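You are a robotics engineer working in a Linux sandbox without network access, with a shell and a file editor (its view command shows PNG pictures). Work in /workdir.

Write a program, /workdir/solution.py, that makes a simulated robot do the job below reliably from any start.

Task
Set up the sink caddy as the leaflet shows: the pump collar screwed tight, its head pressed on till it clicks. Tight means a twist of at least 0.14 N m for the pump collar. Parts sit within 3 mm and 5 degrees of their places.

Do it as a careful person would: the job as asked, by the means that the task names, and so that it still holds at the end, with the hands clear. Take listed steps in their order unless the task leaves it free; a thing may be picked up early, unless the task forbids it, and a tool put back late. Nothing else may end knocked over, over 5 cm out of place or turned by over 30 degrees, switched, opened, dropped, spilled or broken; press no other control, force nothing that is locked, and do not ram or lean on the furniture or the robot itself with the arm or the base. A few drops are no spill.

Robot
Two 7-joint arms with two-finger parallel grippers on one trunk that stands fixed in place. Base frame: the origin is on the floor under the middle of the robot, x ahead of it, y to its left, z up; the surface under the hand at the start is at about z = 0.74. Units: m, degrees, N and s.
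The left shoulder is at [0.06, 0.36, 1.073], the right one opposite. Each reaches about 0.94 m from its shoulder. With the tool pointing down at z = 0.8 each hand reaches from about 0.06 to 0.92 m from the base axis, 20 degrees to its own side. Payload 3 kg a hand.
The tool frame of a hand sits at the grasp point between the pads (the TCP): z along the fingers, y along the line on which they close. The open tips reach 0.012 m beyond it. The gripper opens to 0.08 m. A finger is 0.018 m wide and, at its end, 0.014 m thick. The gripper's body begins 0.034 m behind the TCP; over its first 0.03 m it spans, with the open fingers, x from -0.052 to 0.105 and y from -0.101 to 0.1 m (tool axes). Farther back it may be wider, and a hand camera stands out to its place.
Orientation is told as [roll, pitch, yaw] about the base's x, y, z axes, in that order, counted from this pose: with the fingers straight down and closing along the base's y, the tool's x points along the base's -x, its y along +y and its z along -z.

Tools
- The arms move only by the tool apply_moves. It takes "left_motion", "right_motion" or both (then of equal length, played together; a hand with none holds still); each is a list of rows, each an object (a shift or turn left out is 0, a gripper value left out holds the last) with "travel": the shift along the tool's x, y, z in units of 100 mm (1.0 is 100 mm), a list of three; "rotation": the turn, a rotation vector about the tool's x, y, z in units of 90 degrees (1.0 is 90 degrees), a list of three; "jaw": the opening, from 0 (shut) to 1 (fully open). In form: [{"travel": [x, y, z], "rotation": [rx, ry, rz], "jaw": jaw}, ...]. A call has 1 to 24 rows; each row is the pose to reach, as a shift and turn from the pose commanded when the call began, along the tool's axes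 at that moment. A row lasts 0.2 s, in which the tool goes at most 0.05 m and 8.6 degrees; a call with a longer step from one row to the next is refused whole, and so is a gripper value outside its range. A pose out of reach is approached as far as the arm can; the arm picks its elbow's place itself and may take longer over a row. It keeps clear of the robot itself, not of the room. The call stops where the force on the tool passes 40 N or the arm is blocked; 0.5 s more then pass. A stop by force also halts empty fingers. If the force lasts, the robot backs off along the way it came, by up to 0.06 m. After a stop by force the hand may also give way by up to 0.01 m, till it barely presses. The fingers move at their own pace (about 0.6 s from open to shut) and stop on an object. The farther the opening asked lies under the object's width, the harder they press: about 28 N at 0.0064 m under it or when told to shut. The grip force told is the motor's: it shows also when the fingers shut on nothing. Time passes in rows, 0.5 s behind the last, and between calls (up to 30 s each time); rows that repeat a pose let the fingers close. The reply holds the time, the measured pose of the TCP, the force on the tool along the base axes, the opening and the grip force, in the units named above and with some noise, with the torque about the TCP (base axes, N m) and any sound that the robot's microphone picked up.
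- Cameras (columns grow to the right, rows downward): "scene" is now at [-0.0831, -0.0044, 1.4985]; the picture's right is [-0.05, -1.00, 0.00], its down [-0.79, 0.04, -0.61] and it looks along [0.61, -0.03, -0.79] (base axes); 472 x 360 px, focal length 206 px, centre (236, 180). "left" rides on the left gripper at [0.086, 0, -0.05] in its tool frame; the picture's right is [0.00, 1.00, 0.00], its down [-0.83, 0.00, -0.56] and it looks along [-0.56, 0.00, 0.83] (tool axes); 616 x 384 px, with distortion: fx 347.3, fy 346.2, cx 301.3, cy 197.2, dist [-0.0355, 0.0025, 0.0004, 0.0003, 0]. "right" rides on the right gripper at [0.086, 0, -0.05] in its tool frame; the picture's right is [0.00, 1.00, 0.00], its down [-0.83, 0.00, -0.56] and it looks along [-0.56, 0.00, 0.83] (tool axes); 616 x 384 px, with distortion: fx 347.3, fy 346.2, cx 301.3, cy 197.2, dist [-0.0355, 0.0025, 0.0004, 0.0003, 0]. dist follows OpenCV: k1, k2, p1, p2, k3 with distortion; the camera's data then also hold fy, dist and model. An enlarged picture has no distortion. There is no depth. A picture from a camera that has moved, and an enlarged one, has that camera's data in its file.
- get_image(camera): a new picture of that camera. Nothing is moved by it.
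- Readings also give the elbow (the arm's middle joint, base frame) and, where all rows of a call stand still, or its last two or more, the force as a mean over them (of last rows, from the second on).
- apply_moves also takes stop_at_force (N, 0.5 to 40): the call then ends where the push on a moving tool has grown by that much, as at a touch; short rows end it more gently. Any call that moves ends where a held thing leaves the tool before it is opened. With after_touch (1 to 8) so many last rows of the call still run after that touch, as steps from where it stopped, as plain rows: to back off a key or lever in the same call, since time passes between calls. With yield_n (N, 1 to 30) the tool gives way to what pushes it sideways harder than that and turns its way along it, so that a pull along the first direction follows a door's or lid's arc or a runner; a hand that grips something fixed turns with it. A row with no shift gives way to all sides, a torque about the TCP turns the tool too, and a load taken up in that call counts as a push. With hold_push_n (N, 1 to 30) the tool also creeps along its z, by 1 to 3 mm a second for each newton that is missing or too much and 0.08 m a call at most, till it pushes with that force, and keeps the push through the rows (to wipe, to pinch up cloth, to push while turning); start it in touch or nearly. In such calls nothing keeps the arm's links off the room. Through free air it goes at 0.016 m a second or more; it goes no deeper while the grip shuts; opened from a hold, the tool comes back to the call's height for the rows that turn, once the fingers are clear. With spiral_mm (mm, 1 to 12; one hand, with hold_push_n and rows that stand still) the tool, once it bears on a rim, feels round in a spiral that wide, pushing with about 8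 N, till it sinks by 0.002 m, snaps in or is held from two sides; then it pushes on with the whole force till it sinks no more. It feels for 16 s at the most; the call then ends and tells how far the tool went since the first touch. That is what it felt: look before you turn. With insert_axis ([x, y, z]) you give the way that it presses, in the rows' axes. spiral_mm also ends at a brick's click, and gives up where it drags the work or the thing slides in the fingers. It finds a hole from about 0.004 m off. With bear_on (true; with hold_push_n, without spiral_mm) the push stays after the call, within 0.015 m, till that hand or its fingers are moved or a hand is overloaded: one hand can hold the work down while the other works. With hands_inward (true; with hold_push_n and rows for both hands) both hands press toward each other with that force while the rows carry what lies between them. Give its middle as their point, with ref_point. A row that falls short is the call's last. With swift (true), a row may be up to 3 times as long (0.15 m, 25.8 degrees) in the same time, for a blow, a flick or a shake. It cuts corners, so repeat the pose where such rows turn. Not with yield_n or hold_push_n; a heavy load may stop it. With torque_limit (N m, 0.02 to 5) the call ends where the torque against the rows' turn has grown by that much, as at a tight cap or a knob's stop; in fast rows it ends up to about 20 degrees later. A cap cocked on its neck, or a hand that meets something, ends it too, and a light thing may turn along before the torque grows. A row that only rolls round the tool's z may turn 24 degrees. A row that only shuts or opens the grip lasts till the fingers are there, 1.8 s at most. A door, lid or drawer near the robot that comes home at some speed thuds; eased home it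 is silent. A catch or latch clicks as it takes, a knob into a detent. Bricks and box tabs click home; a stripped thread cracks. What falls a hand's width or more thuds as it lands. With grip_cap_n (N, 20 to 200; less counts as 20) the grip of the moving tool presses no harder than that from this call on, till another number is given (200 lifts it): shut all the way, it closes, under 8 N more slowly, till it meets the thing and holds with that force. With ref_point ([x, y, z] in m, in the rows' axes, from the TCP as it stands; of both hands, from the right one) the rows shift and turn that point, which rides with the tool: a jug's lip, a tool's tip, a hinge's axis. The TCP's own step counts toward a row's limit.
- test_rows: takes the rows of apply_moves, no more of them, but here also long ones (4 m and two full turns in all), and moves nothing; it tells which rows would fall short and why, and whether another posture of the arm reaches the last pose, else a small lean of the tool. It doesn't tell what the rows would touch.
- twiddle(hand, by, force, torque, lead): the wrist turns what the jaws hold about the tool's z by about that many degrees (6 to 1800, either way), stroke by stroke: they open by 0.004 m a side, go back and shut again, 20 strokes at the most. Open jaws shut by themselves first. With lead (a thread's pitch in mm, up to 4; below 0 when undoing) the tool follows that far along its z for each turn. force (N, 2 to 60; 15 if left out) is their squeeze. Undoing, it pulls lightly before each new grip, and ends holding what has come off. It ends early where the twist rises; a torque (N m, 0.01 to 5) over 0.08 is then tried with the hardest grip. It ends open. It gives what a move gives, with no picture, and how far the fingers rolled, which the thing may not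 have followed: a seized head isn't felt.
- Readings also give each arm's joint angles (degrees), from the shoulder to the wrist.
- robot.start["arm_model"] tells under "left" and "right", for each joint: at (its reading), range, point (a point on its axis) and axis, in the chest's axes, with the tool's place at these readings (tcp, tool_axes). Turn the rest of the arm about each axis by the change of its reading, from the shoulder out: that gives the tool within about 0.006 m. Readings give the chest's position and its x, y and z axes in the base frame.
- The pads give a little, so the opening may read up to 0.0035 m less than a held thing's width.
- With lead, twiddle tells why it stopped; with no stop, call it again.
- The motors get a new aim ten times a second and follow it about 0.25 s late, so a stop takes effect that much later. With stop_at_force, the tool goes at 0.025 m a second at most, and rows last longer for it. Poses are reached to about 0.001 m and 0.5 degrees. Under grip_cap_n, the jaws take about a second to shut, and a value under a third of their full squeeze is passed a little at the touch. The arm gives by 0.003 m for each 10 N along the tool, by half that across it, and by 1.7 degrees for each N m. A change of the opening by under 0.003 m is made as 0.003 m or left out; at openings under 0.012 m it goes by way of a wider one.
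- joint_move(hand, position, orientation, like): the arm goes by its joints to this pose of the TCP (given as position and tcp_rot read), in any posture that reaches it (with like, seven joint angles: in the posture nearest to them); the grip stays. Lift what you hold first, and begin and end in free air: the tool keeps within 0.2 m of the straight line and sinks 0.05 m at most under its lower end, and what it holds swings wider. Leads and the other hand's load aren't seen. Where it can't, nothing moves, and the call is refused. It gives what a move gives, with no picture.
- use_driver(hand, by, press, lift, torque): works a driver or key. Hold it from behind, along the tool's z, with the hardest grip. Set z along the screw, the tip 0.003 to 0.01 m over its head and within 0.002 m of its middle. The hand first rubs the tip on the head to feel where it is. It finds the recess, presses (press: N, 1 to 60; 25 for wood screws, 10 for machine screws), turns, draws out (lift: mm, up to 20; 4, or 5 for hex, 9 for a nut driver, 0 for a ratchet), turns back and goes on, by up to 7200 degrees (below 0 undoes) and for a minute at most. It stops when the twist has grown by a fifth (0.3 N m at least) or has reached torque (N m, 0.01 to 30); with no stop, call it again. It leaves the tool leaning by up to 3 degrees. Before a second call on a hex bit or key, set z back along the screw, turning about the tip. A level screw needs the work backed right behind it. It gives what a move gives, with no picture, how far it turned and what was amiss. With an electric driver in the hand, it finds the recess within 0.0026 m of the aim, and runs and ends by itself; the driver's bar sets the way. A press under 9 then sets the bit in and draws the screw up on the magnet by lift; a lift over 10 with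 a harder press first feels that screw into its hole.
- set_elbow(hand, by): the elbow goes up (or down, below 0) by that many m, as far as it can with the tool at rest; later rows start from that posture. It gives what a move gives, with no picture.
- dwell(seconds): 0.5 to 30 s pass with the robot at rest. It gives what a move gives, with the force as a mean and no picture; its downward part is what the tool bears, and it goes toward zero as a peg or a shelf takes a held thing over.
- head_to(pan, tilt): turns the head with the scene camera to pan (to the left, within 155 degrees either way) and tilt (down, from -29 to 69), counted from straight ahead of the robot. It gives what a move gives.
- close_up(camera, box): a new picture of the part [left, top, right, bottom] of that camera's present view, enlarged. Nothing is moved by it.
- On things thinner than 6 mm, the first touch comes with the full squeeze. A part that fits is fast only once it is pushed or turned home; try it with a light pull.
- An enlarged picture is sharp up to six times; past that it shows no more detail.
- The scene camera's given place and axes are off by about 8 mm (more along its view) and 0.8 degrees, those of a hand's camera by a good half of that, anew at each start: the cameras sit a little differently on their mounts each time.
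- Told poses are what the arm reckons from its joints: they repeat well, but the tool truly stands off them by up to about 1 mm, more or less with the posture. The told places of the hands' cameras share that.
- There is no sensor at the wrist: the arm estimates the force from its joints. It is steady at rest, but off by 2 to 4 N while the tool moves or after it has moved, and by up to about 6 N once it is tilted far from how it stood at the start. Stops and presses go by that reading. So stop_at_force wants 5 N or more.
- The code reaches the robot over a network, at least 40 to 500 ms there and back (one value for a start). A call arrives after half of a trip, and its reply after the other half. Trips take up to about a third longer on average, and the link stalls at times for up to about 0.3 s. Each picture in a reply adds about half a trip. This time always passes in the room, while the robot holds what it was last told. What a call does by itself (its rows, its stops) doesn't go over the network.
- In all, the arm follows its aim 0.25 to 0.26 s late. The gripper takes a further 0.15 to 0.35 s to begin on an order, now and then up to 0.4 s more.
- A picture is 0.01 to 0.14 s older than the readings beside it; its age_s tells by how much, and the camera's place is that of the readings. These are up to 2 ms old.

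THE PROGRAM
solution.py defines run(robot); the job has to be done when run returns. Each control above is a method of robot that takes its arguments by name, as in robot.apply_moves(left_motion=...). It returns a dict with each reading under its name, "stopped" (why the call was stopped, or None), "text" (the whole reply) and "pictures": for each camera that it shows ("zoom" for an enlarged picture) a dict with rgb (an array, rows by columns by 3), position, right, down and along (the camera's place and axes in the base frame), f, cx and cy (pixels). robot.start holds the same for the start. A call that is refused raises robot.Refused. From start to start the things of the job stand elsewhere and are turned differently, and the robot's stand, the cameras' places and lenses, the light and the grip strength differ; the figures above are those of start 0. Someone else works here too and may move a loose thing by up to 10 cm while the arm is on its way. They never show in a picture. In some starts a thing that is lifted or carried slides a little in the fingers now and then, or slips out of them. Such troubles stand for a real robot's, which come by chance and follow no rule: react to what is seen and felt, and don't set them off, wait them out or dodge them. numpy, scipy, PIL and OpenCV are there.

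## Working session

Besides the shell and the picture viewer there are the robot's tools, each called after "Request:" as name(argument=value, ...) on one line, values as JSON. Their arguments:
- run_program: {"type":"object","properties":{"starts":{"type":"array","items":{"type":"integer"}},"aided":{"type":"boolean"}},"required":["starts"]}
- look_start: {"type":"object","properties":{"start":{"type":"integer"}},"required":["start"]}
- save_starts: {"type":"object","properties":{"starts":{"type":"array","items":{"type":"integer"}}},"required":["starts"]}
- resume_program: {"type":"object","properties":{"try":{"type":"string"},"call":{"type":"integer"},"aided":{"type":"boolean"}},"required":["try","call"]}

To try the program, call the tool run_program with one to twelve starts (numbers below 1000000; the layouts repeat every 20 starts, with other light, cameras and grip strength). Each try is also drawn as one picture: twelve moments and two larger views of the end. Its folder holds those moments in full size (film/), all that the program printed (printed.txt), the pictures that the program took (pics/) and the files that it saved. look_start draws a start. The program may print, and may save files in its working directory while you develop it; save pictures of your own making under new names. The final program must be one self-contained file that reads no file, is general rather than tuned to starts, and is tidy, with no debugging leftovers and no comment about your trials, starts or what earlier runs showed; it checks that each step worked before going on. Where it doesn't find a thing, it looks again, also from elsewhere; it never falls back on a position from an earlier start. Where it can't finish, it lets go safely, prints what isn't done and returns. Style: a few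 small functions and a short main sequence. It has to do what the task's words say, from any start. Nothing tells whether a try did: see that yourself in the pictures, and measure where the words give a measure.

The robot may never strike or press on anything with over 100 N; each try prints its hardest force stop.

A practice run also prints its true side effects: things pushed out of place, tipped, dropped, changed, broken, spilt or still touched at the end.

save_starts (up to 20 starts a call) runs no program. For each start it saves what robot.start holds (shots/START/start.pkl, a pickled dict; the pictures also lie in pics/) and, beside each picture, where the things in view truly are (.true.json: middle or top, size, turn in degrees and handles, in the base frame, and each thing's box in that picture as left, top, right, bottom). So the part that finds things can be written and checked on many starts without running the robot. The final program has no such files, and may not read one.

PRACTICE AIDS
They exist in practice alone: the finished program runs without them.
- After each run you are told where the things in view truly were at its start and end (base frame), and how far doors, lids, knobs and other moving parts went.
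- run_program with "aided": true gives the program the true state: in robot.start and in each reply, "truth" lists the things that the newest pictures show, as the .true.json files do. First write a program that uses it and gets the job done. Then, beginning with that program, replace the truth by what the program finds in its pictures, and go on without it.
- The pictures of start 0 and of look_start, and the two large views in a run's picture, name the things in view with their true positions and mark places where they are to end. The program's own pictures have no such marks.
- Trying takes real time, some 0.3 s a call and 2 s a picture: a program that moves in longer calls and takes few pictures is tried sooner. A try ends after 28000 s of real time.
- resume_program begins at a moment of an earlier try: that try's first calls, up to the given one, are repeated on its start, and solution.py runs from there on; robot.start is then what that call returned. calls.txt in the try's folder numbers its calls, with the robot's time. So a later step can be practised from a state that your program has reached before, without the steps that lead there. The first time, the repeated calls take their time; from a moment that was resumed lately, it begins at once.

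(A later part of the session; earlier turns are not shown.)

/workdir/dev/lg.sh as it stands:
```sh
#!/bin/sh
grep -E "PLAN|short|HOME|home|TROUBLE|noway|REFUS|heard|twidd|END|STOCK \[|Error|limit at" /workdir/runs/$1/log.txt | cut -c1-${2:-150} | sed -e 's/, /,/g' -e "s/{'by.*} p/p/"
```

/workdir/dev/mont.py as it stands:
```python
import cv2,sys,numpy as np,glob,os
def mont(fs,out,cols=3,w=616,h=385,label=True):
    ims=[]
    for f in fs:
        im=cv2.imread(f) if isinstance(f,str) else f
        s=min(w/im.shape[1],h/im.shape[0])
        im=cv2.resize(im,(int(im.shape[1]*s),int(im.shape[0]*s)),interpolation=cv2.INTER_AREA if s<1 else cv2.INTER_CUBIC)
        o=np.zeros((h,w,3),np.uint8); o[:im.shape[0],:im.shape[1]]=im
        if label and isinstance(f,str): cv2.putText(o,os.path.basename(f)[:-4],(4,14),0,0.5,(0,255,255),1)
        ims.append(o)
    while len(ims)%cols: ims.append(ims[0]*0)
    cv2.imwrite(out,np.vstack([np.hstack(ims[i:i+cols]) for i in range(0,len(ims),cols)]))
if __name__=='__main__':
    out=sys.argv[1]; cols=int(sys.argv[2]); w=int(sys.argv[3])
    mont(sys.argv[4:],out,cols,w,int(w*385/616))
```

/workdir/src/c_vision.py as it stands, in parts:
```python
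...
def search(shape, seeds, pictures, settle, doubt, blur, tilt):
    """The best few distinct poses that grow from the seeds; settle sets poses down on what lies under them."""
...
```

```bash
cd /workdir && cp -r src bak/src4 && dev/lg.sh 018_start3 170 | tail -32; echo; grep -n "PLAN scourer" runs/018_start3/log.txt; grep -n "PLAN grid" runs/018_start8/log.txt
```

```text
 585.5 #283 home collar True [-0.1,0.6,-0.2] [0.3,-0.2,-0.0]
 605.8 #298 HOME collar True [0.2,0.4,0.3] [0.6,-0.1,-0.0]
 696.2 #311     twidd r 0  p [0.6045,-0.0761,0.853] F [-0.7,0.0,1.0] w 0.0508 0.1 the twist at the wrist rose to th
 715.4 #326 HOME collar True [-0.4,-0.2,-0.4] [0.4,0.2,0.0]
 727.9 #329 PLAN head left w 25 tilt 0/0 final 7s
 797.8 #371 short head 4.1
 818.5 #378 home head True [-0.3,-0.6,-0.5] [-5.8,0.0,-0.7]
 848.5 #396 HOME head True [-0.2,0.0,-1.4] [-3.7,1.1,-1.2]
 880.5 #409     apply r 24  {'stop_at_force': 28} p [0.6064,-0.0763,0.9049] F [-0.5,1.4,2.0] w 0.0 24.4  the force on the tool changed by as much as was asked {'heard
 902.6 #425 HOME head True [-0.2,0.3,0.4] [0.4,-1.0,-0.9]
 918.3 #429 PLAN grid left w 38 tilt 0/0 [0.481,-0.33] 0s
 954.2 #451 short grid 0.3
 979.7 #464 PLAN grid right w 3 tilt 0/0 final 0s
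1039.2 #505 short grid 0.2
1042.5 #511 home grid True [0.0,-0.1,0.3] [0.4,0.4,0.3]
1057.9 #524 HOME grid True [-0.2,-0.1,0.1] [0.3,-0.3,0.3]
1074.0 #528 PLAN scourer right w 30 tilt 15/15 [0.481,-0.33] 1s
1113.7 #550 short scourer 1.7
1131.1 #561 PLAN scourer right w 68 tilt 0/0 final 1s
1146.0 #569     apply r 1 jaw  p [0.4807,-0.3301,0.8141] F [-0.5,1.1,1.8] w 0.036 3.8  the force on the tool passed its limit at 40 N (the reading 
1146.8 #570     apply r 5   p [0.4815,-0.3308,0.8172] F [-2.0,0.8,11.2] w 0.0339 26.5  the force on the tool passed its limit at 40 N (the reading 
1146.8 #570 TROUBLE the scourer did not come along
1171.5 #583 PLAN scourer right w 68 tilt 0/0 final 1s
1216.0 #610 short scourer 1.0
1219.3 #616 home scourer True [-0.4,-0.1,0.7] [-0.1,0.5,-0.4]
1222.5 #617     apply r 1 jaw  p [0.6064,-0.1554,0.8612] F [1.4,1.9,1.5] w 0.0703 0.2  the force on the tool passed its limit at 265 N (the readin 
1248.6 #633 TROUBLE the scourer does not sit right
1248.6 #633 STOCK ['scourer']
1375.0 #685 TROUBLE the scourer was not found
1375.0 #685 STOCK ['scourer']
1486.3 #735 TROUBLE the scourer was not found
1486.3 #735 END ['bottle','collar','head','grid'] ['collar','head'] cpu 450 MB 375

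465:1074.0 #528 PLAN scourer right w 30 tilt 15/15 [0.481, -0.33] 1s
493:1131.1 #561 PLAN scourer right w 68 tilt 0/0 final 1s
512:1171.5 #583 PLAN scourer right w 68 tilt 0/0 final 1s
341: 658.5 #359 PLAN grid right w 3 tilt 18/15 [0.381, -0.31] 1s
```

View /workdir/runs/018_start6/film.png

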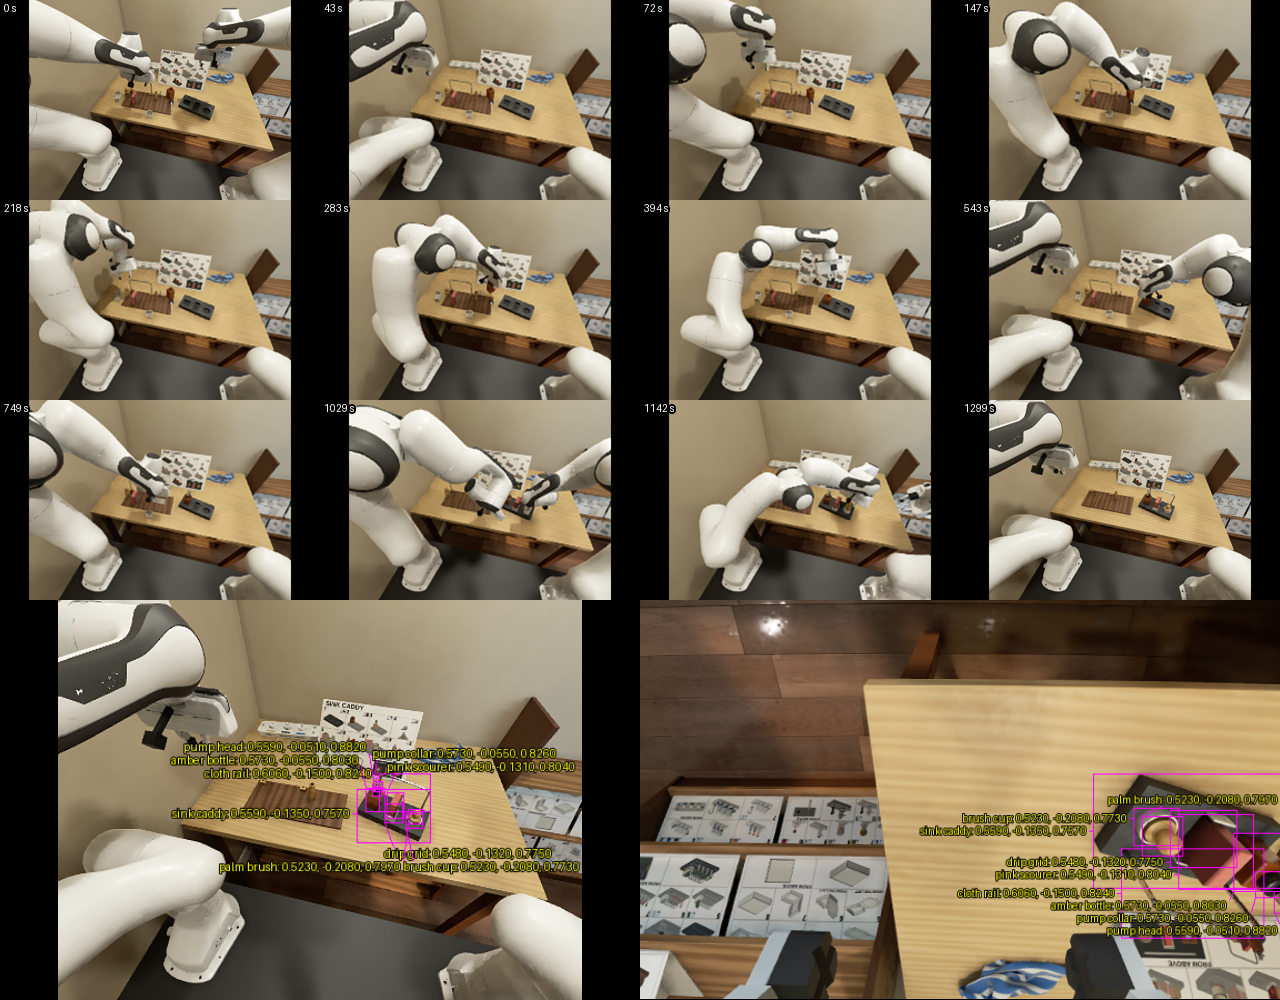

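```bash
cd /workdir && sed -n 493,575p runs/018_start3/log.txt | cut -c1-230; grep -n "passed its limit" runs/018_start*/log.txt | cut -c1-220
```

```text
1131.1 #561 PLAN scourer right w 68 tilt 0/0 final 1s
1133.3 #562     apply r 1 jaw  p [0.2999, -0.5001, 1.15] F [0.2, 1.8, 0.7] w 0.0801 0.0  
1137.8 #563     joint r 0   p [0.4802, -0.3304, 0.8814] F [0.7, 1.1, 0.2] w 0.0801 0.2  
1139.1 #566   fit scourer 189-189 0.91 d [0.2, -0.4, 0.2] [-0.0, -0.2, -0.0] at [0.4807, -0.3308, 0.7851] lean 0.2
1141.2 #567     apply r 2   p [0.4808, -0.3303, 0.8629] F [0.5, 0.9, 0.5] w 0.0801 0.0  
1143.9 #568     apply r 2  {'stop_at_force': 8} p [0.4806, -0.3305, 0.8127] F [-0.9, 1.3, 0.9] w 0.0801 0.0  
1146.0 #569     apply r 1 jaw  p [0.4807, -0.3301, 0.8141] F [-0.5, 1.1, 1.8] w 0.036 3.8  the force on the tool passed its limit at 40 N (the reading 
1146.8 #570     apply r 5   p [0.4815, -0.3308, 0.8172] F [-2.0, 0.8, 11.2] w 0.0339 26.5  the force on the tool passed its limit at 40 N (the reading 
1146.8 #570 TROUBLE the scourer did not come along
1149.7 #571     apply r 2   p [0.4813, -0.3308, 0.8351] F [-0.3, 2.7, 1.7] w 0.0329 27.7  
1149.7 #571          off [-0.2, 0.0, -2.1] [0.4, 0.1, -0.1]
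1151.6 #572     apply r 2   p [0.4812, -0.33, 0.8545] F [0.4, 1.4, 1.5] w 0.0357 26.9  
1151.6 #572 SURE caddy
1154.7 #573     joint l 0   p [0.5302, 0.1881, 1.183] F [-2.0, -0.2, -1.3] w 0.0511 0.1  
1157.2 #574     joint l 0   p [0.6191, -0.0874, 0.9749] F [-1.1, 1.6, -2.4] w 0.0511 0.1  
1163.5 #578     joint l 0   p [0.7056, -0.0283, 0.9235] F [-1.3, -0.4, -0.5] w 0.0511 0.0  
1164.8 #581   fit caddy 190-193 0.77 d [-0.6, 0.5, -0.5] [0.1, 0.0, 0.1] at [0.6158, -0.156, 0.7569] lean 0.1
1169.0 #582     joint l 0   p [0.5692, 0.2102, 1.1633] F [-0.5, -0.5, -0.9] w 0.0511 0.1  
1171.5 #583     joint l 0   p [0.2998, 0.3804, 1.1799] F [-1.7, -1.0, 0.6] w 0.0511 0.0  
1171.5 #583 PLAN scourer right w 68 tilt 0/0 final 1s
1174.8 #584     joint r 0   p [0.5436, -0.243, 0.925] F [0.6, 0.6, -0.4] w 0.0347 29.6  
1177.0 #585     joint r 0   p [0.6058, -0.156, 0.9136] F [0.2, 0.7, 1.4] w 0.0347 30.7  
1181.7 #588     joint l 0   p [0.559, 0.2229, 1.2409] F [-1.9, 0.8, 1.3] w 0.0511 0.1  
1184.2 #589     joint l 0   p [0.7347, 0.0318, 1.0767] F [-2.8, 0.1, -0.5] w 0.0511 0.1  
1185.5 #592   fit caddy 194-196 0.69 d [0.6, -0.4, -0.3] [-0.0, 0.0, -0.0] at [0.6164, -0.1564, 0.7566] lean 0.1
1185.5 #592   fit scourer 194-196 0.46 d [0.4, 0.2, 0.4] [0.3, 0.7, 0.7] at [0.6054, -0.1559, 0.8853] lean 0.8
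1185.5 #592   fit caddy 194-196 0.72 d [0.6, -0.4, -0.3] [-0.0, 0.0, -0.0] at [0.6164, -0.1563, 0.7566] lean 0.1
1185.5 #592   fit scourer 194-196 0.65 d [0.3, 0.7, 0.1] [-1.8, 0.5, 0.4] at [0.6053, -0.1558, 0.865] lean 1.3
1185.5 #592   fit caddy 194-196 0.70 d [0.6, -0.4, -0.3] [-0.0, 0.0, -0.0] at [0.6164, -0.1564, 0.7566] lean 0.1
1185.5 #592   fit scourer 194-196 0.49 d [0.4, 0.2, -0.3] [0.6, 0.7, 0.5] at [0.6054, -0.1559, 0.8806] lean 1.0
1191.3 #593     apply r 1  {'stop_at_force': 10} p [0.6055, -0.1555, 0.8938] F [0.5, 2.1, 0.3] w 0.0347 29.6  
1192.2 #594     joint r 0   p [0.6057, -0.1557, 0.894] F [-0.4, 1.4, 0.6] w 0.0347 30.1  
1196.1 #598     joint l 0   p [0.731, 0.0262, 1.0523] F [-2.5, 0.1, 0.6] w 0.0511 0.0  
1201.8 #602     joint l 0   p [0.544, 0.018, 1.0371] F [-2.0, 0.6, -0.1] w 0.0511 0.1  
1205.2 #603     joint l 0   p [0.3842, -0.0043, 0.9878] F [-0.9, -0.4, -0.8] w 0.0511 0.1  
1206.5 #606   fit caddy 197-202 0.72 d [0.0, 0.1, 0.5] [-0.0, 0.0, 0.0] at [0.6164, -0.1563, 0.7571] lean 0.1
1206.5 #606   fit scourer 197-202 0.72 d [-0.0, -0.2, -1.2] [-1.5, 0.5, 0.4] at [0.6054, -0.1565, 0.8437] lean 1.6
1209.6 #607     joint r 0   p [0.6046, -0.1568, 0.8951] F [-0.3, 1.4, 0.5] w 0.0347 29.9  
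1211.4 #608     apply r 5  {'stop_at_force': 6} p [0.6047, -0.1569, 0.8883] F [0.3, 1.8, 0.9] w 0.0347 29.6  
1213.7 #609     apply r 8  {'stop_at_force': 6} p [0.6049, -0.157, 0.8602] F [0.7, 0.6, 1.6] w 0.0347 29.4  
1216.0 #610     apply r 7  {'stop_at_force': 6} p [0.605, -0.1568, 0.8551] F [-0.7, 1.5, 1.4] w 0.0347 29.7  the force on the tool changed by as much as was asked 
1216.0 #610 short scourer 1.0
1219.3 #616   fit caddy 203-206 0.74 d [-0.1, 0.1, 0.2] [-0.0, 0.0, -0.0] at [0.6163, -0.1562, 0.7572] lean 0.0
1219.3 #616   fit scourer 203-206 0.76 d [-0.3, 0.4, -0.2] [0.6, 0.1, -0.3] at [0.6052, -0.156, 0.8049] lean 0.6
1219.3 #616 home scourer True [-0.4, -0.1, 0.7] [-0.1, 0.5, -0.4]
1222.5 #617     apply r 1 jaw  p [0.6064, -0.1554, 0.8612] F [1.4, 1.9, 1.5] w 0.0703 0.2  the force on the tool passed its limit at 265 N (the readin 
1224.3 #618     apply r 5   p [0.6052, -0.1565, 0.9313] F [0.3, 0.6, 0.2] w 0.0703 0.1  
1230.0 #622     joint l 0   p [0.5574, 0.011, 1.0022] F [-1.2, -0.3, -0.8] w 0.0511 0.2  
1232.9 #623     joint l 0   p [0.7304, 0.0249, 1.0156] F [-2.1, 0.5, -1.2] w 0.0511 0.0  
1240.4 #627     joint l 0   p [0.5573, 0.0106, 1.0023] F [-0.6, -0.6, -3.2] w 0.0511 0.1  
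1243.1 #628     joint l 0   p [0.384, -0.0037, 0.9889] F [0.3, -1.8, -0.8] w 0.0511 0.1  
1245.2 #629     joint l 0   p [0.3327, -0.1089, 0.8931] F [-0.4, 1.5, -1.0] w 0.0511 0.1  
1247.4 #630     joint l 0   p [0.434, -0.1931, 0.8712] F [0.2, 1.2, -3.1] w 0.0511 0.1  
1248.6 #633   fit scourer 207-212 0.27 d [1.1, 1.1, 2.0] [0.2, -0.7, 1.4] at [0.6063, -0.1549, 0.8069] lean 0.9
1248.6 #633   fit caddy 207-212 0.72 d [0.0, -0.0, -0.0] [0.0, -0.0, 0.0] at [0.6163, -0.1562, 0.7572] lean 0.0
1248.6 #633   fit scourer 207-212 0.31 d [-0.1, -1.4, 1.8] [-1.8, 3.2, -3.0] at [0.6052, -0.1578, 0.8061] lean 3.7
1248.6 #633   fit caddy 207-212 0.72 d [0.0, -0.0, -0.0] [0.0, -0.0, 0.0] at [0.6163, -0.1562, 0.7572] lean 0.0
1248.6 #633 TROUBLE the scourer does not sit right
1248.6 #633 STOCK ['scourer']
1255.2 #634     joint l 0   p [0.2678, 0.0939, 1.0261] F [-0.6, 0.9, -0.1] w 0.0511 0.1  
1257.7 #635     joint l 0   p [0.3005, 0.3802, 1.1799] F [0.6, -1.0, -1.0] w 0.0511 0.1  
1260.5 #636     joint r 0   p [0.5056, -0.3989, 1.0909] F [1.0, 0.8, 1.4] w 0.0703 0.1  
1262.4 #637     joint r 0   p [0.3004, -0.4995, 1.1494] F [-0.3, 0.9, 0.5] w 0.0703 0.1  
1267.5 #638     joint l 0   p [0.5817, 0.3406, 1.0791] F [-2.5, -0.2, 0.2] w 0.0511 0.2  
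1274.3 #641     joint l 0   p [0.5378, 0.3465, 1.0863] F [-2.5, 0.0, 0.5] w 0.0511 0.1  
1277.8 #644     joint l 0   p [0.5237, 0.1118, 1.0892] F [-1.3, 1.9, -0.9] w 0.0511 0.1  
1284.5 #647     joint l 0   p [0.5976, 0.1207, 1.0817] F [-1.4, -0.8, -1.1] w 0.0511 0.0  
1290.6 #650     joint l 0   p [0.3002, 0.3805, 1.1799] F [-0.5, 0.3, 0.2] w 0.0511 0.0  
1293.7 #651     joint r 0   p [0.501, -0.3957, 1.1405] F [1.1, 1.5, -0.4] w 0.0703 0.1  
1296.2 #652     joint r 0   p [0.5991, -0.1109, 1.0718] F [0.3, 0.0, 0.0] w 0.0703 0.0  
1302.9 #655     joint r 0   p [0.5399, -0.0914, 1.0761] F [0.8, 1.8, 0.1] w 0.0703 0.1  
1306.2 #658     joint r 0   p [0.556, -0.0988, 1.185] F [0.6, 0.8, -0.2] w 0.0703 0.1  
1307.4 #660   fit caddy 213-219 0.60 d [0.5, -0.7, -0.4] [-0.0, 0.0, 0.2] at [0.6168, -0.1569, 0.7569] lean 0.0
1307.4 #660   fit board 213-219 0.58 d [-0.1, -0.2, -0.5] [-0.0, -0.0, -0.0] at [0.5845, 0.2005, 0.7881] lean 0.1
1307.4 #660   fit leaflet 213-219 0.47 d [0.8, -0.3, 0.2] [0.0, 0.0, -0.0] at [0.8931, -0.0329, 0.8732] lean 0.0
1307.4 #660   fit rail 213-219 0.52 d [-0.3, 0.2, 0.4] [0.3, 0.1, 0.3] at [0.6546, 0.2805, 0.8225] lean 0.3
1307.4 #660   fit rail 213-219 0.51 d [0.1, -0.1, 0.0] [0.0, 0.0, -0.1] at [0.6547, 0.2804, 0.8225] lean 0.0
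1307.4 #660   fit cup 213-219 0.71 d [0.0, 0.1, 0.3] [-0.1, 0.3, -0.7] at [0.4797, -0.0459, 0.7592] lean 0.3
1307.4 #660   fit cup 213-219 0.71 d [0.0, -0.0, 0.1] [-0.0, 0.0, -3.1] at [0.4797, -0.0459, 0.7591] lean 0.0
1307.4 #660   fit brush 213-219 0.47 d [-0.4, -0.2, 0.4] [-0.1, 0.4, 0.4] at [0.4309, 0.3678, 0.762] lean 89.6
1307.4 #660   fit scourer 213-219 0.34 d [1.0, 1.0, 0.2] [-0.8, -0.0, 3.8] at [0.6062, -0.1567, 0.8063] lean 4.1
1307.4 #660   fit scourer 213-219 0.25 d [-0.4, 0.9, 0.4] [0.6, -1.8, 0.5] at [0.6152, -0.1566, 0.8126] lean 95.4
1307.4 #660   fit scourer 213-219 0.23 d [-1.2, 1.6, 0.5] [0.8, -1.1, -1.1] at [0.6148, -0.1611, 0.8099] lean 89.9
runs/018_start12/log.txt:501:1197.6 #530     apply r 1 jaw  p [0.482, -0.4305, 0.8154] F [-0.2, 2.1, 3.7] w 0.0309 42.1  the force on the tool passed its limit at 40 N (the reading 
runs/018_start3/log.txt:499:1146.0 #569     apply r 1 jaw  p [0.4807, -0.3301, 0.8141] F [-0.5, 1.1, 1.8] w 0.036 3.8  the force on the tool passed its limit at 40 N (the reading 
runs/018_start3/log.txt:500:1146.8 #570     apply r 5   p [0.4815, -0.3308, 0.8172] F [-2.0, 0.8, 11.2] w 0.0339 26.5  the force on the tool passed its limit at 40 N (the reading 
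runs/018_start3/log.txt:538:1222.5 #617     apply r 1 jaw  p [0.6064, -0.1554, 0.8612] F [1.4, 1.9, 1.5] w 0.0703 0.2  the force on the tool passed its limit at 265 N (the readin 
runs/018_start6/log.txt:435: 843.1 #442     apply l 1 jaw  p [0.5048, 0.3448, 0.8241] F [1.1, 1.8, 1.9] w 0.0191 37.7  the force on the tool passed its limit at 40 N (the reading 
runs/018_start6/log.txt:463: 900.7 #475     apply r 1 jaw  p [0.432, -0.3107, 0.8148] F [0.5, 2.1, 4.2] w 0.0309 41.3  the force on the tool passed its limit at 40 N (the reading 
```

```bash
cd /workdir && sed -n 341,365p runs/018_start8/log.txt | cut -c1-230; grep -n "265" runs/018_start3/calls.txt | head; sed -n 565,572p runs/018_start3/calls.txt | cut -c1-400;  sed -n 612,620p runs/018_start3/calls.txt | cut -c1-400
```

```text
 658.5 #359 PLAN grid right w 3 tilt 18/15 [0.381, -0.31] 1s
 660.2 #360     apply r 1 jaw  p [0.3001, -0.5, 1.1502] F [0.7, -1.3, 0.0] w 0.016 0.0  
 662.0 #361     joint r 0   p [0.4069, -0.3196, 1.0839] F [0.6, -1.7, -0.6] w 0.016 0.0  
 663.6 #362     joint r 0   p [0.3435, -0.0828, 1.0012] F [0.1, -1.7, 0.7] w 0.016 0.1  
 666.3 #363     joint r 0   p [0.3874, 0.3331, 0.8528] F [0.6, -0.5, 1.6] w 0.016 0.0  
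 667.5 #366   fit grid 130-130 0.78 d [-0.4, 0.8, 0.2] [0.7, 0.9, 0.5] at [0.3639, 0.3594, 0.7665] lean 8.3
 669.0 #367     apply r 2   p [0.3922, 0.3379, 0.8336] F [0.3, -0.5, 0.6] w 0.016 0.0  
 671.6 #368     apply r 2  {'stop_at_force': 8} p [0.4025, 0.3492, 0.7852] F [0.9, -1.6, 1.3] w 0.016 0.0  
 672.8 #369     apply r 1 jaw  p [0.403, 0.3481, 0.7856] F [0.9, -1.6, 1.8] w 0.004 35.4  
 674.3 #370     apply r 5   p [0.4028, 0.3486, 0.8607] F [1.0, -1.6, 0.3] w 0.004 34.4  
 675.4 #373   fit grid 131-132 0.80 d [0.3, -1.1, 2.5] [-1.1, 0.6, 0.1] at [0.364, 0.3589, 0.8439] lean 8.1
 679.9 #374     joint r 0   p [0.4674, 0.1946, 0.9804] F [1.2, -0.8, 0.3] w 0.004 34.5  
 681.7 #375     joint r 0   p [0.3981, 0.0508, 0.8471] F [1.0, -1.3, -0.4] w 0.0 27.2  the held thing left the tool 
 681.7 #375 TROUBLE the grid slipped out of the fingers
 681.7 #375 STOCK ['grid']
 683.7 #376     joint r 0   p [0.4949, -0.2924, 1.0431] F [1.5, -1.0, 1.4] w 0.0 26.6  {'heard': 'thud'}
 685.7 #377     joint r 0   p [0.3, -0.5002, 1.1503] F [2.6, -0.7, 0.8] w 0.0 27.2  
 688.9 #378     joint l 0   p [0.5704, 0.3054, 1.0547] F [2.6, -1.6, 0.6] w 0.0458 0.1  
 692.4 #381     joint l 0   p [0.4304, 0.2947, 1.0753] F [1.7, 0.0, 0.3] w 0.0458 0.0  
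 695.8 #384     joint l 0   p [0.4286, 0.0682, 1.0753] F [3.8, 1.1, -0.8] w 0.0458 0.1  
 699.2 #387     joint l 0   p [0.5686, 0.0901, 1.056] F [3.7, -0.5, 0.4] w 0.0458 0.1  
 703.3 #390     joint l 0   p [0.4646, 0.2558, 1.191] F [2.6, 1.5, -0.5] w 0.0458 0.2  
 705.4 #391     joint l 0   p [0.2998, 0.3804, 1.1794] F [-0.2, 1.3, -1.2] w 0.0458 0.1  
 707.6 #392     joint r 0   p [0.4782, -0.382, 1.1617] F [0.7, -1.3, 0.2] w 0.0 27.7  
 709.5 #393     joint r 0   p [0.5703, -0.1622, 1.0641] F [2.4, -2.0, 1.6] w 0.0 26.6  
265:265 559.9 s joint_move
565 1139.4 s get_image
566 1139.8 s close_up
567 1141.2 s apply_moves
568 1143.9 s apply_moves
569 1146.0 s apply_moves
570 1146.8 s apply_moves
571 1149.7 s apply_moves
572 1151.6 s apply_moves
612 1217.5 s get_image
613 1217.9 s close_up
614 1219.3 s dwell
615 1219.6 s get_image
616 1220.0 s close_up
617 1222.5 s apply_moves
618 1224.3 s apply_moves
619 1225.5 s dwell
620 1225.8 s get_image
```

```bash
cd /workdir && ls runs/018_start3/o20*.jpg runs/018_start3/o18*.jpg runs/018_start3/o19*.jpg; cd runs/018_start3 && python3 ../../dev/mont.py ../../m.png 3 520 o189.jpg o194.jpg o196.jpg o202.jpg o204.jpg o206.jpg o208.jpg o210.jpg o212.jpg
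```

```text
runs/018_start3/o181.jpg
runs/018_start3/o182.jpg
runs/018_start3/o183.jpg
runs/018_start3/o184.jpg
runs/018_start3/o185.jpg
runs/018_start3/o186.jpg
runs/018_start3/o187.jpg
runs/018_start3/o189.jpg
runs/018_start3/o190.jpg
runs/018_start3/o191.jpg
runs/018_start3/o192.jpg
runs/018_start3/o193.jpg
runs/018_start3/o194.jpg
runs/018_start3/o195.jpg
runs/018_start3/o196.jpg
runs/018_start3/o197.jpg
runs/018_start3/o198.jpg
runs/018_start3/o199.jpg
runs/018_start3/o200.jpg
runs/018_start3/o201.jpg
runs/018_start3/o202.jpg
runs/018_start3/o203.jpg
runs/018_start3/o204.jpg
runs/018_start3/o205.jpg
runs/018_start3/o206.jpg
runs/018_start3/o207.jpg
runs/018_start3/o208.jpg
runs/018_start3/o209.jpg
```

View /workdir/m.png

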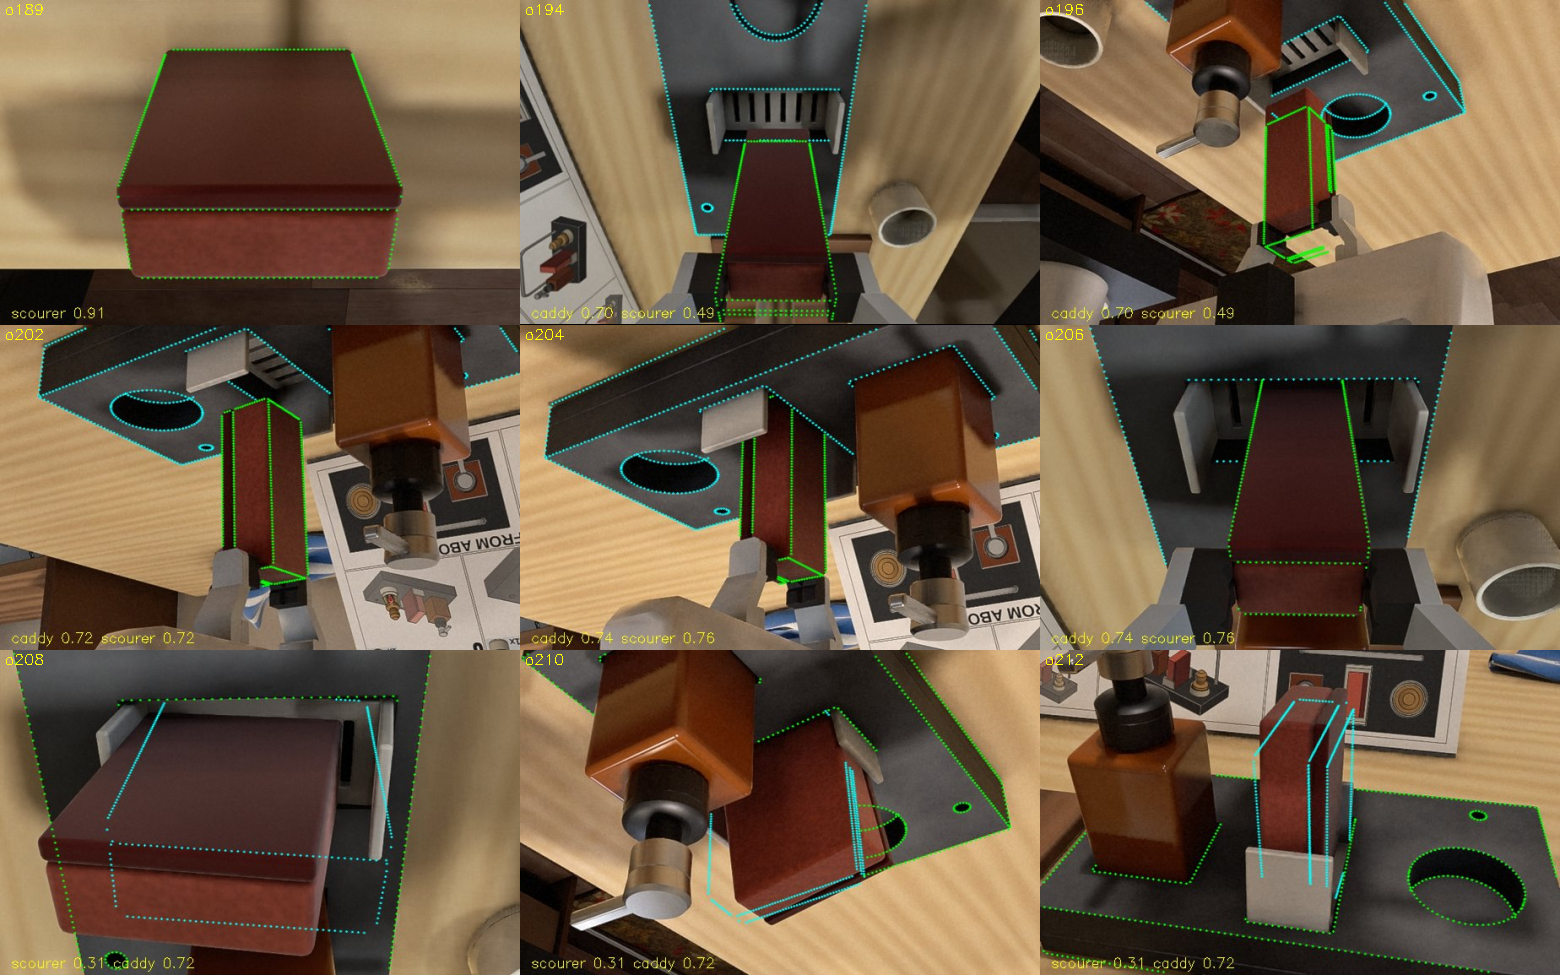

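```bash
cd /workdir && cat > dev/slides.py <<'E'
import sys,re,glob,numpy as np
for f in sorted(glob.glob('/workdir/runs/%s*/log.txt'%sys.argv[1])):
    name=None
    for l in open(f):
        m=re.search(r'PLAN (\w+)',l)
        if m: name=m.group(1)
        if 'STOCK [' in l or 'SURE' in l: name=None
        m=re.search(r'fit (\w+) \S+ ([\d.]+) d (\[.*?\]) (\[.*?\])',l)
        if m and m.group(1)==name:
            d,t=np.array(eval(m.group(3))),np.array(eval(m.group(4)))
            if np.linalg.norm(d)>3.5 or np.linalg.norm(t[:2])>6: print(f.split('/')[-2],l.strip()[:130])
        if 'left the tool' in l or 'thud' in l: print(f.split('/')[-2],l.strip()[:160])
E
python3 dev/slides.py 018; grep -h " first " runs/018_start*/log.txt | cut -c1-250; grep -n "jaw" runs/018_start*/log.txt | grep -E "w 0.0(19|2[0-9]|3[0-9])" | grep -v " 0\.[0-9]  " | cut -c1-150 | tail -50
```

```text
018_start11 959.1 #462   fit head 159-164 0.53 d [-0.4, 1.3, -3.3] [-2.1, 4.2, 0.2] at [0.5468, -0.1432, 0.8834] lean 2.8
018_start11 1154.6 #576     apply r 1 jaw  p [0.4295, -0.4107, 0.8129] F [-0.3, -0.6, 0.1] w 0.0367 36.2  the held thing left the tool
018_start11 1510.2 #792   fit rail 271-278 0.49 d [0.2, 2.1, 2.9] [-1.7, 0.2, -0.2] at [0.6134, -0.2332, 0.8479] lean 1.5
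018_start12 1435.5 #657   fit brush 220-221 0.53 d [-4.1, 0.3, -0.6] [-0.2, 6.2, -0.1] at [0.5435, 0.3937, 0.7813] lean 6.8
018_start12 1435.5 #657   fit brush 220-221 0.53 d [-3.0, -1.7, -0.9] [-4.6, 5.7, -0.5] at [0.5435, 0.3938, 0.7808] lean 5.8
018_start12 1552.9 #699   fit brush 233-234 0.54 d [-4.2, 0.1, 0.2] [-0.3, 7.8, 0.0] at [0.5432, 0.3938, 0.7821] lean 5.9
018_start6 1094.5 #609   fit brush 206-207 0.55 d [0.3, -1.3, 3.4] [1.9, 0.1, -0.0] at [0.5637, 0.4383, 0.8689] lean 2.0
018_start6 1209.6 #679   fit rail 230-234 0.60 d [1.0, 2.1, -2.7] [0.4, -1.3, -0.5] at [0.6072, -0.1478, 0.8857] lean 0.8
018_start8 565.6 #304   fit head 105-110 0.53 d [-2.4, -0.4, 0.7] [-0.8, 6.6, -0.4] at [0.4849, -0.1568, 0.8952] lean 0.5
018_start8 649.5 #357   fit head 123-128 0.41 d [-1.4, -1.1, -3.2] [-0.6, 1.6, -0.8] at [0.4827, -0.158, 0.8846] lean 3.4
018_start8 681.7 #375     joint r 0   p [0.3981, 0.0508, 0.8471] F [1.0, -1.3, -0.4] w 0.0 27.2  the held thing left the tool
018_start8 683.7 #376     joint r 0   p [0.4949, -0.2924, 1.0431] F [1.5, -1.0, 1.4] w 0.0 26.6  {'heard': 'thud'}
  59.1 #31 first [[-7.16, 0.65, 7.54, 0.03, -0.01, -0.05], [4.96, -3.99, -10.96, 0.25, -0.14, 0.09]] 0.5646 0.331
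 854.0 #391     apply r 2  {'hold_push_n': 10, 'spiral_mm': 3} p [0.562, -0.1439, 0.8955] F [-0.3, -2.5, 8.6] w 0.0245 39.5  {'the right tool went since the first touch': [-0.0002, 0.0017, 0.0]}
 880.7 #413     apply r 2  {'hold_push_n': 10, 'spiral_mm': 3} p [0.5597, -0.1455, 0.8885] F [-0.8, -0.8, -0.1] w 0.0245 39.4  it sank and bears again, or is held from two sides {'the right tool went since the first touch': [-0.0015, -0.0016, -0.0061
  69.9 #33 first [[-5.83, -0.95, 7.74, -0.29, -0.04, -0.82], [-3.12, -0.97, 4.46, 0.41, -0.03, 0.28]] 0.569 0.381
 382.8 #162     apply l 2  {'hold_push_n': 10, 'spiral_mm': 3} p [0.5778, -0.1418, 0.8235] F [-0.2, 0.6, 1.1] w 0.05 42.7  it sank and bears again, or is held from two sides {'the left tool went since the first touch': [-0.0011, 0.0017, -0.0202]}
  63.6 #31 first [[2.38, -0.0, -4.43, -0.05, 0.1, -0.12], [-1.31, 3.28, -1.13, 0.23, 0.37, -0.27]] 0.5646 0.381
 681.5 #310     apply l 2  {'hold_push_n': 10, 'spiral_mm': 3} p [0.5821, -0.1456, 0.8877] F [-1.6, 4.4, 5.9] w 0.0248 39.0  {'the left tool went since the first touch': [-0.001, -0.0004, -0.0036]}
  58.3 #31 first [[1.93, -3.62, 4.1, 0.15, 0.39, 0.1], [3.21, -0.21, -6.16, -0.04, 0.19, -0.23]] 0.615 0.381
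 815.1 #372     apply l 2  {'hold_push_n': 10, 'spiral_mm': 3} p [0.6047, -0.077, 0.8876] F [-1.1, -0.2, 7.6] w 0.0248 31.0  {'the left tool went since the first touch': [-0.0011, 0.0001, -0.0065]}
  58.4 #33 first [[-5.77, 3.43, -1.52, -0.16, -0.68, 0.21], [5.16, 0.57, 0.11, 0.65, 0.53, 0.06]] 0.665 0.331
 321.8 #159     apply l 2  {'hold_push_n': 10, 'spiral_mm': 3} p [0.573, -0.0561, 0.8236] F [1.4, 1.0, 0.4] w 0.0501 41.7  it sank and bears again, or is held from two sides {'the left tool went since the first touch': [-0.0003, 0.0001, -0.02]}
  55.4 #32 first [[4.9, -0.03, -7.88, -0.15, 0.34, -0.16], [2.45, -1.76, 1.93, -0.11, 0.03, -0.26]] 0.5626 0.281
 281.0 #159     apply r 2  {'hold_push_n': 10, 'spiral_mm': 3} p [0.4954, -0.1545, 0.8239] F [0.3, -1.3, 0.5] w 0.05 34.4  it sank and bears again, or is held from two sides {'the right tool went since the first touch': [0.0001, 0.0013, -0.02]}
runs/018_start11/log.txt:238: 480.0 #229     apply r 1 jaw  p [0.4314, -0.4326, 0.7565] F [0.0, -1.6, 2.3] w 0.0326 38.9  
runs/018_start11/log.txt:381: 796.9 #361     apply r 1 jaw  p [0.4322, -0.102, 0.7538] F [-0.6, -0.2, 0.0] w 0.0248 38.5  
runs/018_start11/log.txt:552:1154.6 #576     apply r 1 jaw  p [0.4295, -0.4107, 0.8129] F [-0.3, -0.6, 0.1] w 0.0367 36.2  the held thing left the too
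runs/018_start11/log.txt:648:1370.0 #707     apply l 1 jaw  p [0.6647, 0.2737, 0.8024] F [-0.3, -0.9, 2.9] w 0.0306 39.0  
runs/018_start12/log.txt:244: 530.8 #223     apply r 1 jaw  p [0.4803, -0.4532, 0.7563] F [0.2, -0.7, -0.4] w 0.0323 42.8  
runs/018_start12/log.txt:315: 764.7 #308     apply r 1 jaw  p [0.7038, 0.0669, 0.7538] F [0.3, -0.7, -0.3] w 0.0246 43.4  
runs/018_start12/log.txt:370: 883.4 #372     apply r 1 jaw  p [0.5775, -0.1431, 0.8903] F [-0.3, -0.2, -1.7] w 0.0239 42.9  
runs/018_start12/log.txt:501:1197.6 #530     apply r 1 jaw  p [0.482, -0.4305, 0.8154] F [-0.2, 2.1, 3.7] w 0.0309 42.1  the force on the tool passed 
runs/018_start12/log.txt:664:1563.2 #702     apply l 1 jaw  p [0.5431, 0.3942, 0.802] F [0.7, -0.6, 1.9] w 0.0308 43.2  
runs/018_start2/log.txt:203: 398.5 #197     apply l 1 jaw  p [0.7667, 0.2485, 0.7577] F [1.9, 3.1, 2.5] w 0.0322 39.4  
runs/018_start2/log.txt:275: 618.1 #281     apply l 1 jaw  p [0.4698, 0.1481, 0.7541] F [-1.1, 2.2, 1.7] w 0.0248 38.8  
runs/018_start2/log.txt:459: 965.0 #487     apply r 1 jaw  p [0.482, -0.4312, 0.8137] F [2.5, -2.3, 6.4] w 0.0313 37.3  
runs/018_start2/log.txt:537:1129.5 #581     apply r 1 jaw  p [0.5686, -0.2237, 0.8316] F [-1.2, 0.4, 0.9] w 0.0307 38.9  
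runs/018_start2/log.txt:626:1326.4 #708     apply r 1 jaw  p [0.7137, -0.0995, 0.802] F [0.1, 0.5, -1.0] w 0.0307 38.4  
runs/018_start3/log.txt:237: 532.5 #248     apply r 1 jaw  p [0.481, -0.3573, 0.7591] F [-1.7, 0.1, 1.2] w 0.0318 31.3  
runs/018_start3/log.txt:314: 748.0 #338     apply l 1 jaw  p [0.4608, 0.1138, 0.7541] F [-0.3, 1.1, -0.9] w 0.0248 31.1  
runs/018_start3/log.txt:400: 935.5 #439     apply l 1 jaw  p [0.7559, 0.2493, 0.7741] F [-2.0, -0.8, 2.1] w 0.0381 30.8  
runs/018_start3/log.txt:499:1146.0 #569     apply r 1 jaw  p [0.4807, -0.3301, 0.8141] F [-0.5, 1.1, 1.8] w 0.036 3.8  the force on the tool passed it
runs/018_start6/log.txt:308: 592.4 #279     apply l 1 jaw  p [0.6115, 0.1701, 0.7698] F [2.3, 0.3, 1.5] w 0.023 42.4  
runs/018_start6/log.txt:435: 843.1 #442     apply l 1 jaw  p [0.5048, 0.3448, 0.8241] F [1.1, 1.8, 1.9] w 0.0191 37.7  the force on the tool passed it
runs/018_start6/log.txt:463: 900.7 #475     apply r 1 jaw  p [0.432, -0.3107, 0.8148] F [0.5, 2.1, 4.2] w 0.0309 41.3  the force on the tool passed it
runs/018_start6/log.txt:569:1091.7 #605     apply l 1 jaw  p [0.5642, 0.44, 0.814] F [0.2, -0.3, 1.1] w 0.0306 41.7  
runs/018_start8/log.txt:198: 339.3 #191     apply l 1 jaw  p [0.6159, 0.035, 0.7608] F [-0.3, 0.3, -1.3] w 0.0318 34.9  
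runs/018_start8/log.txt:267: 528.9 #275     apply r 1 jaw  p [0.6068, -0.059, 0.7538] F [1.2, -2.4, 1.4] w 0.025 35.1  
```

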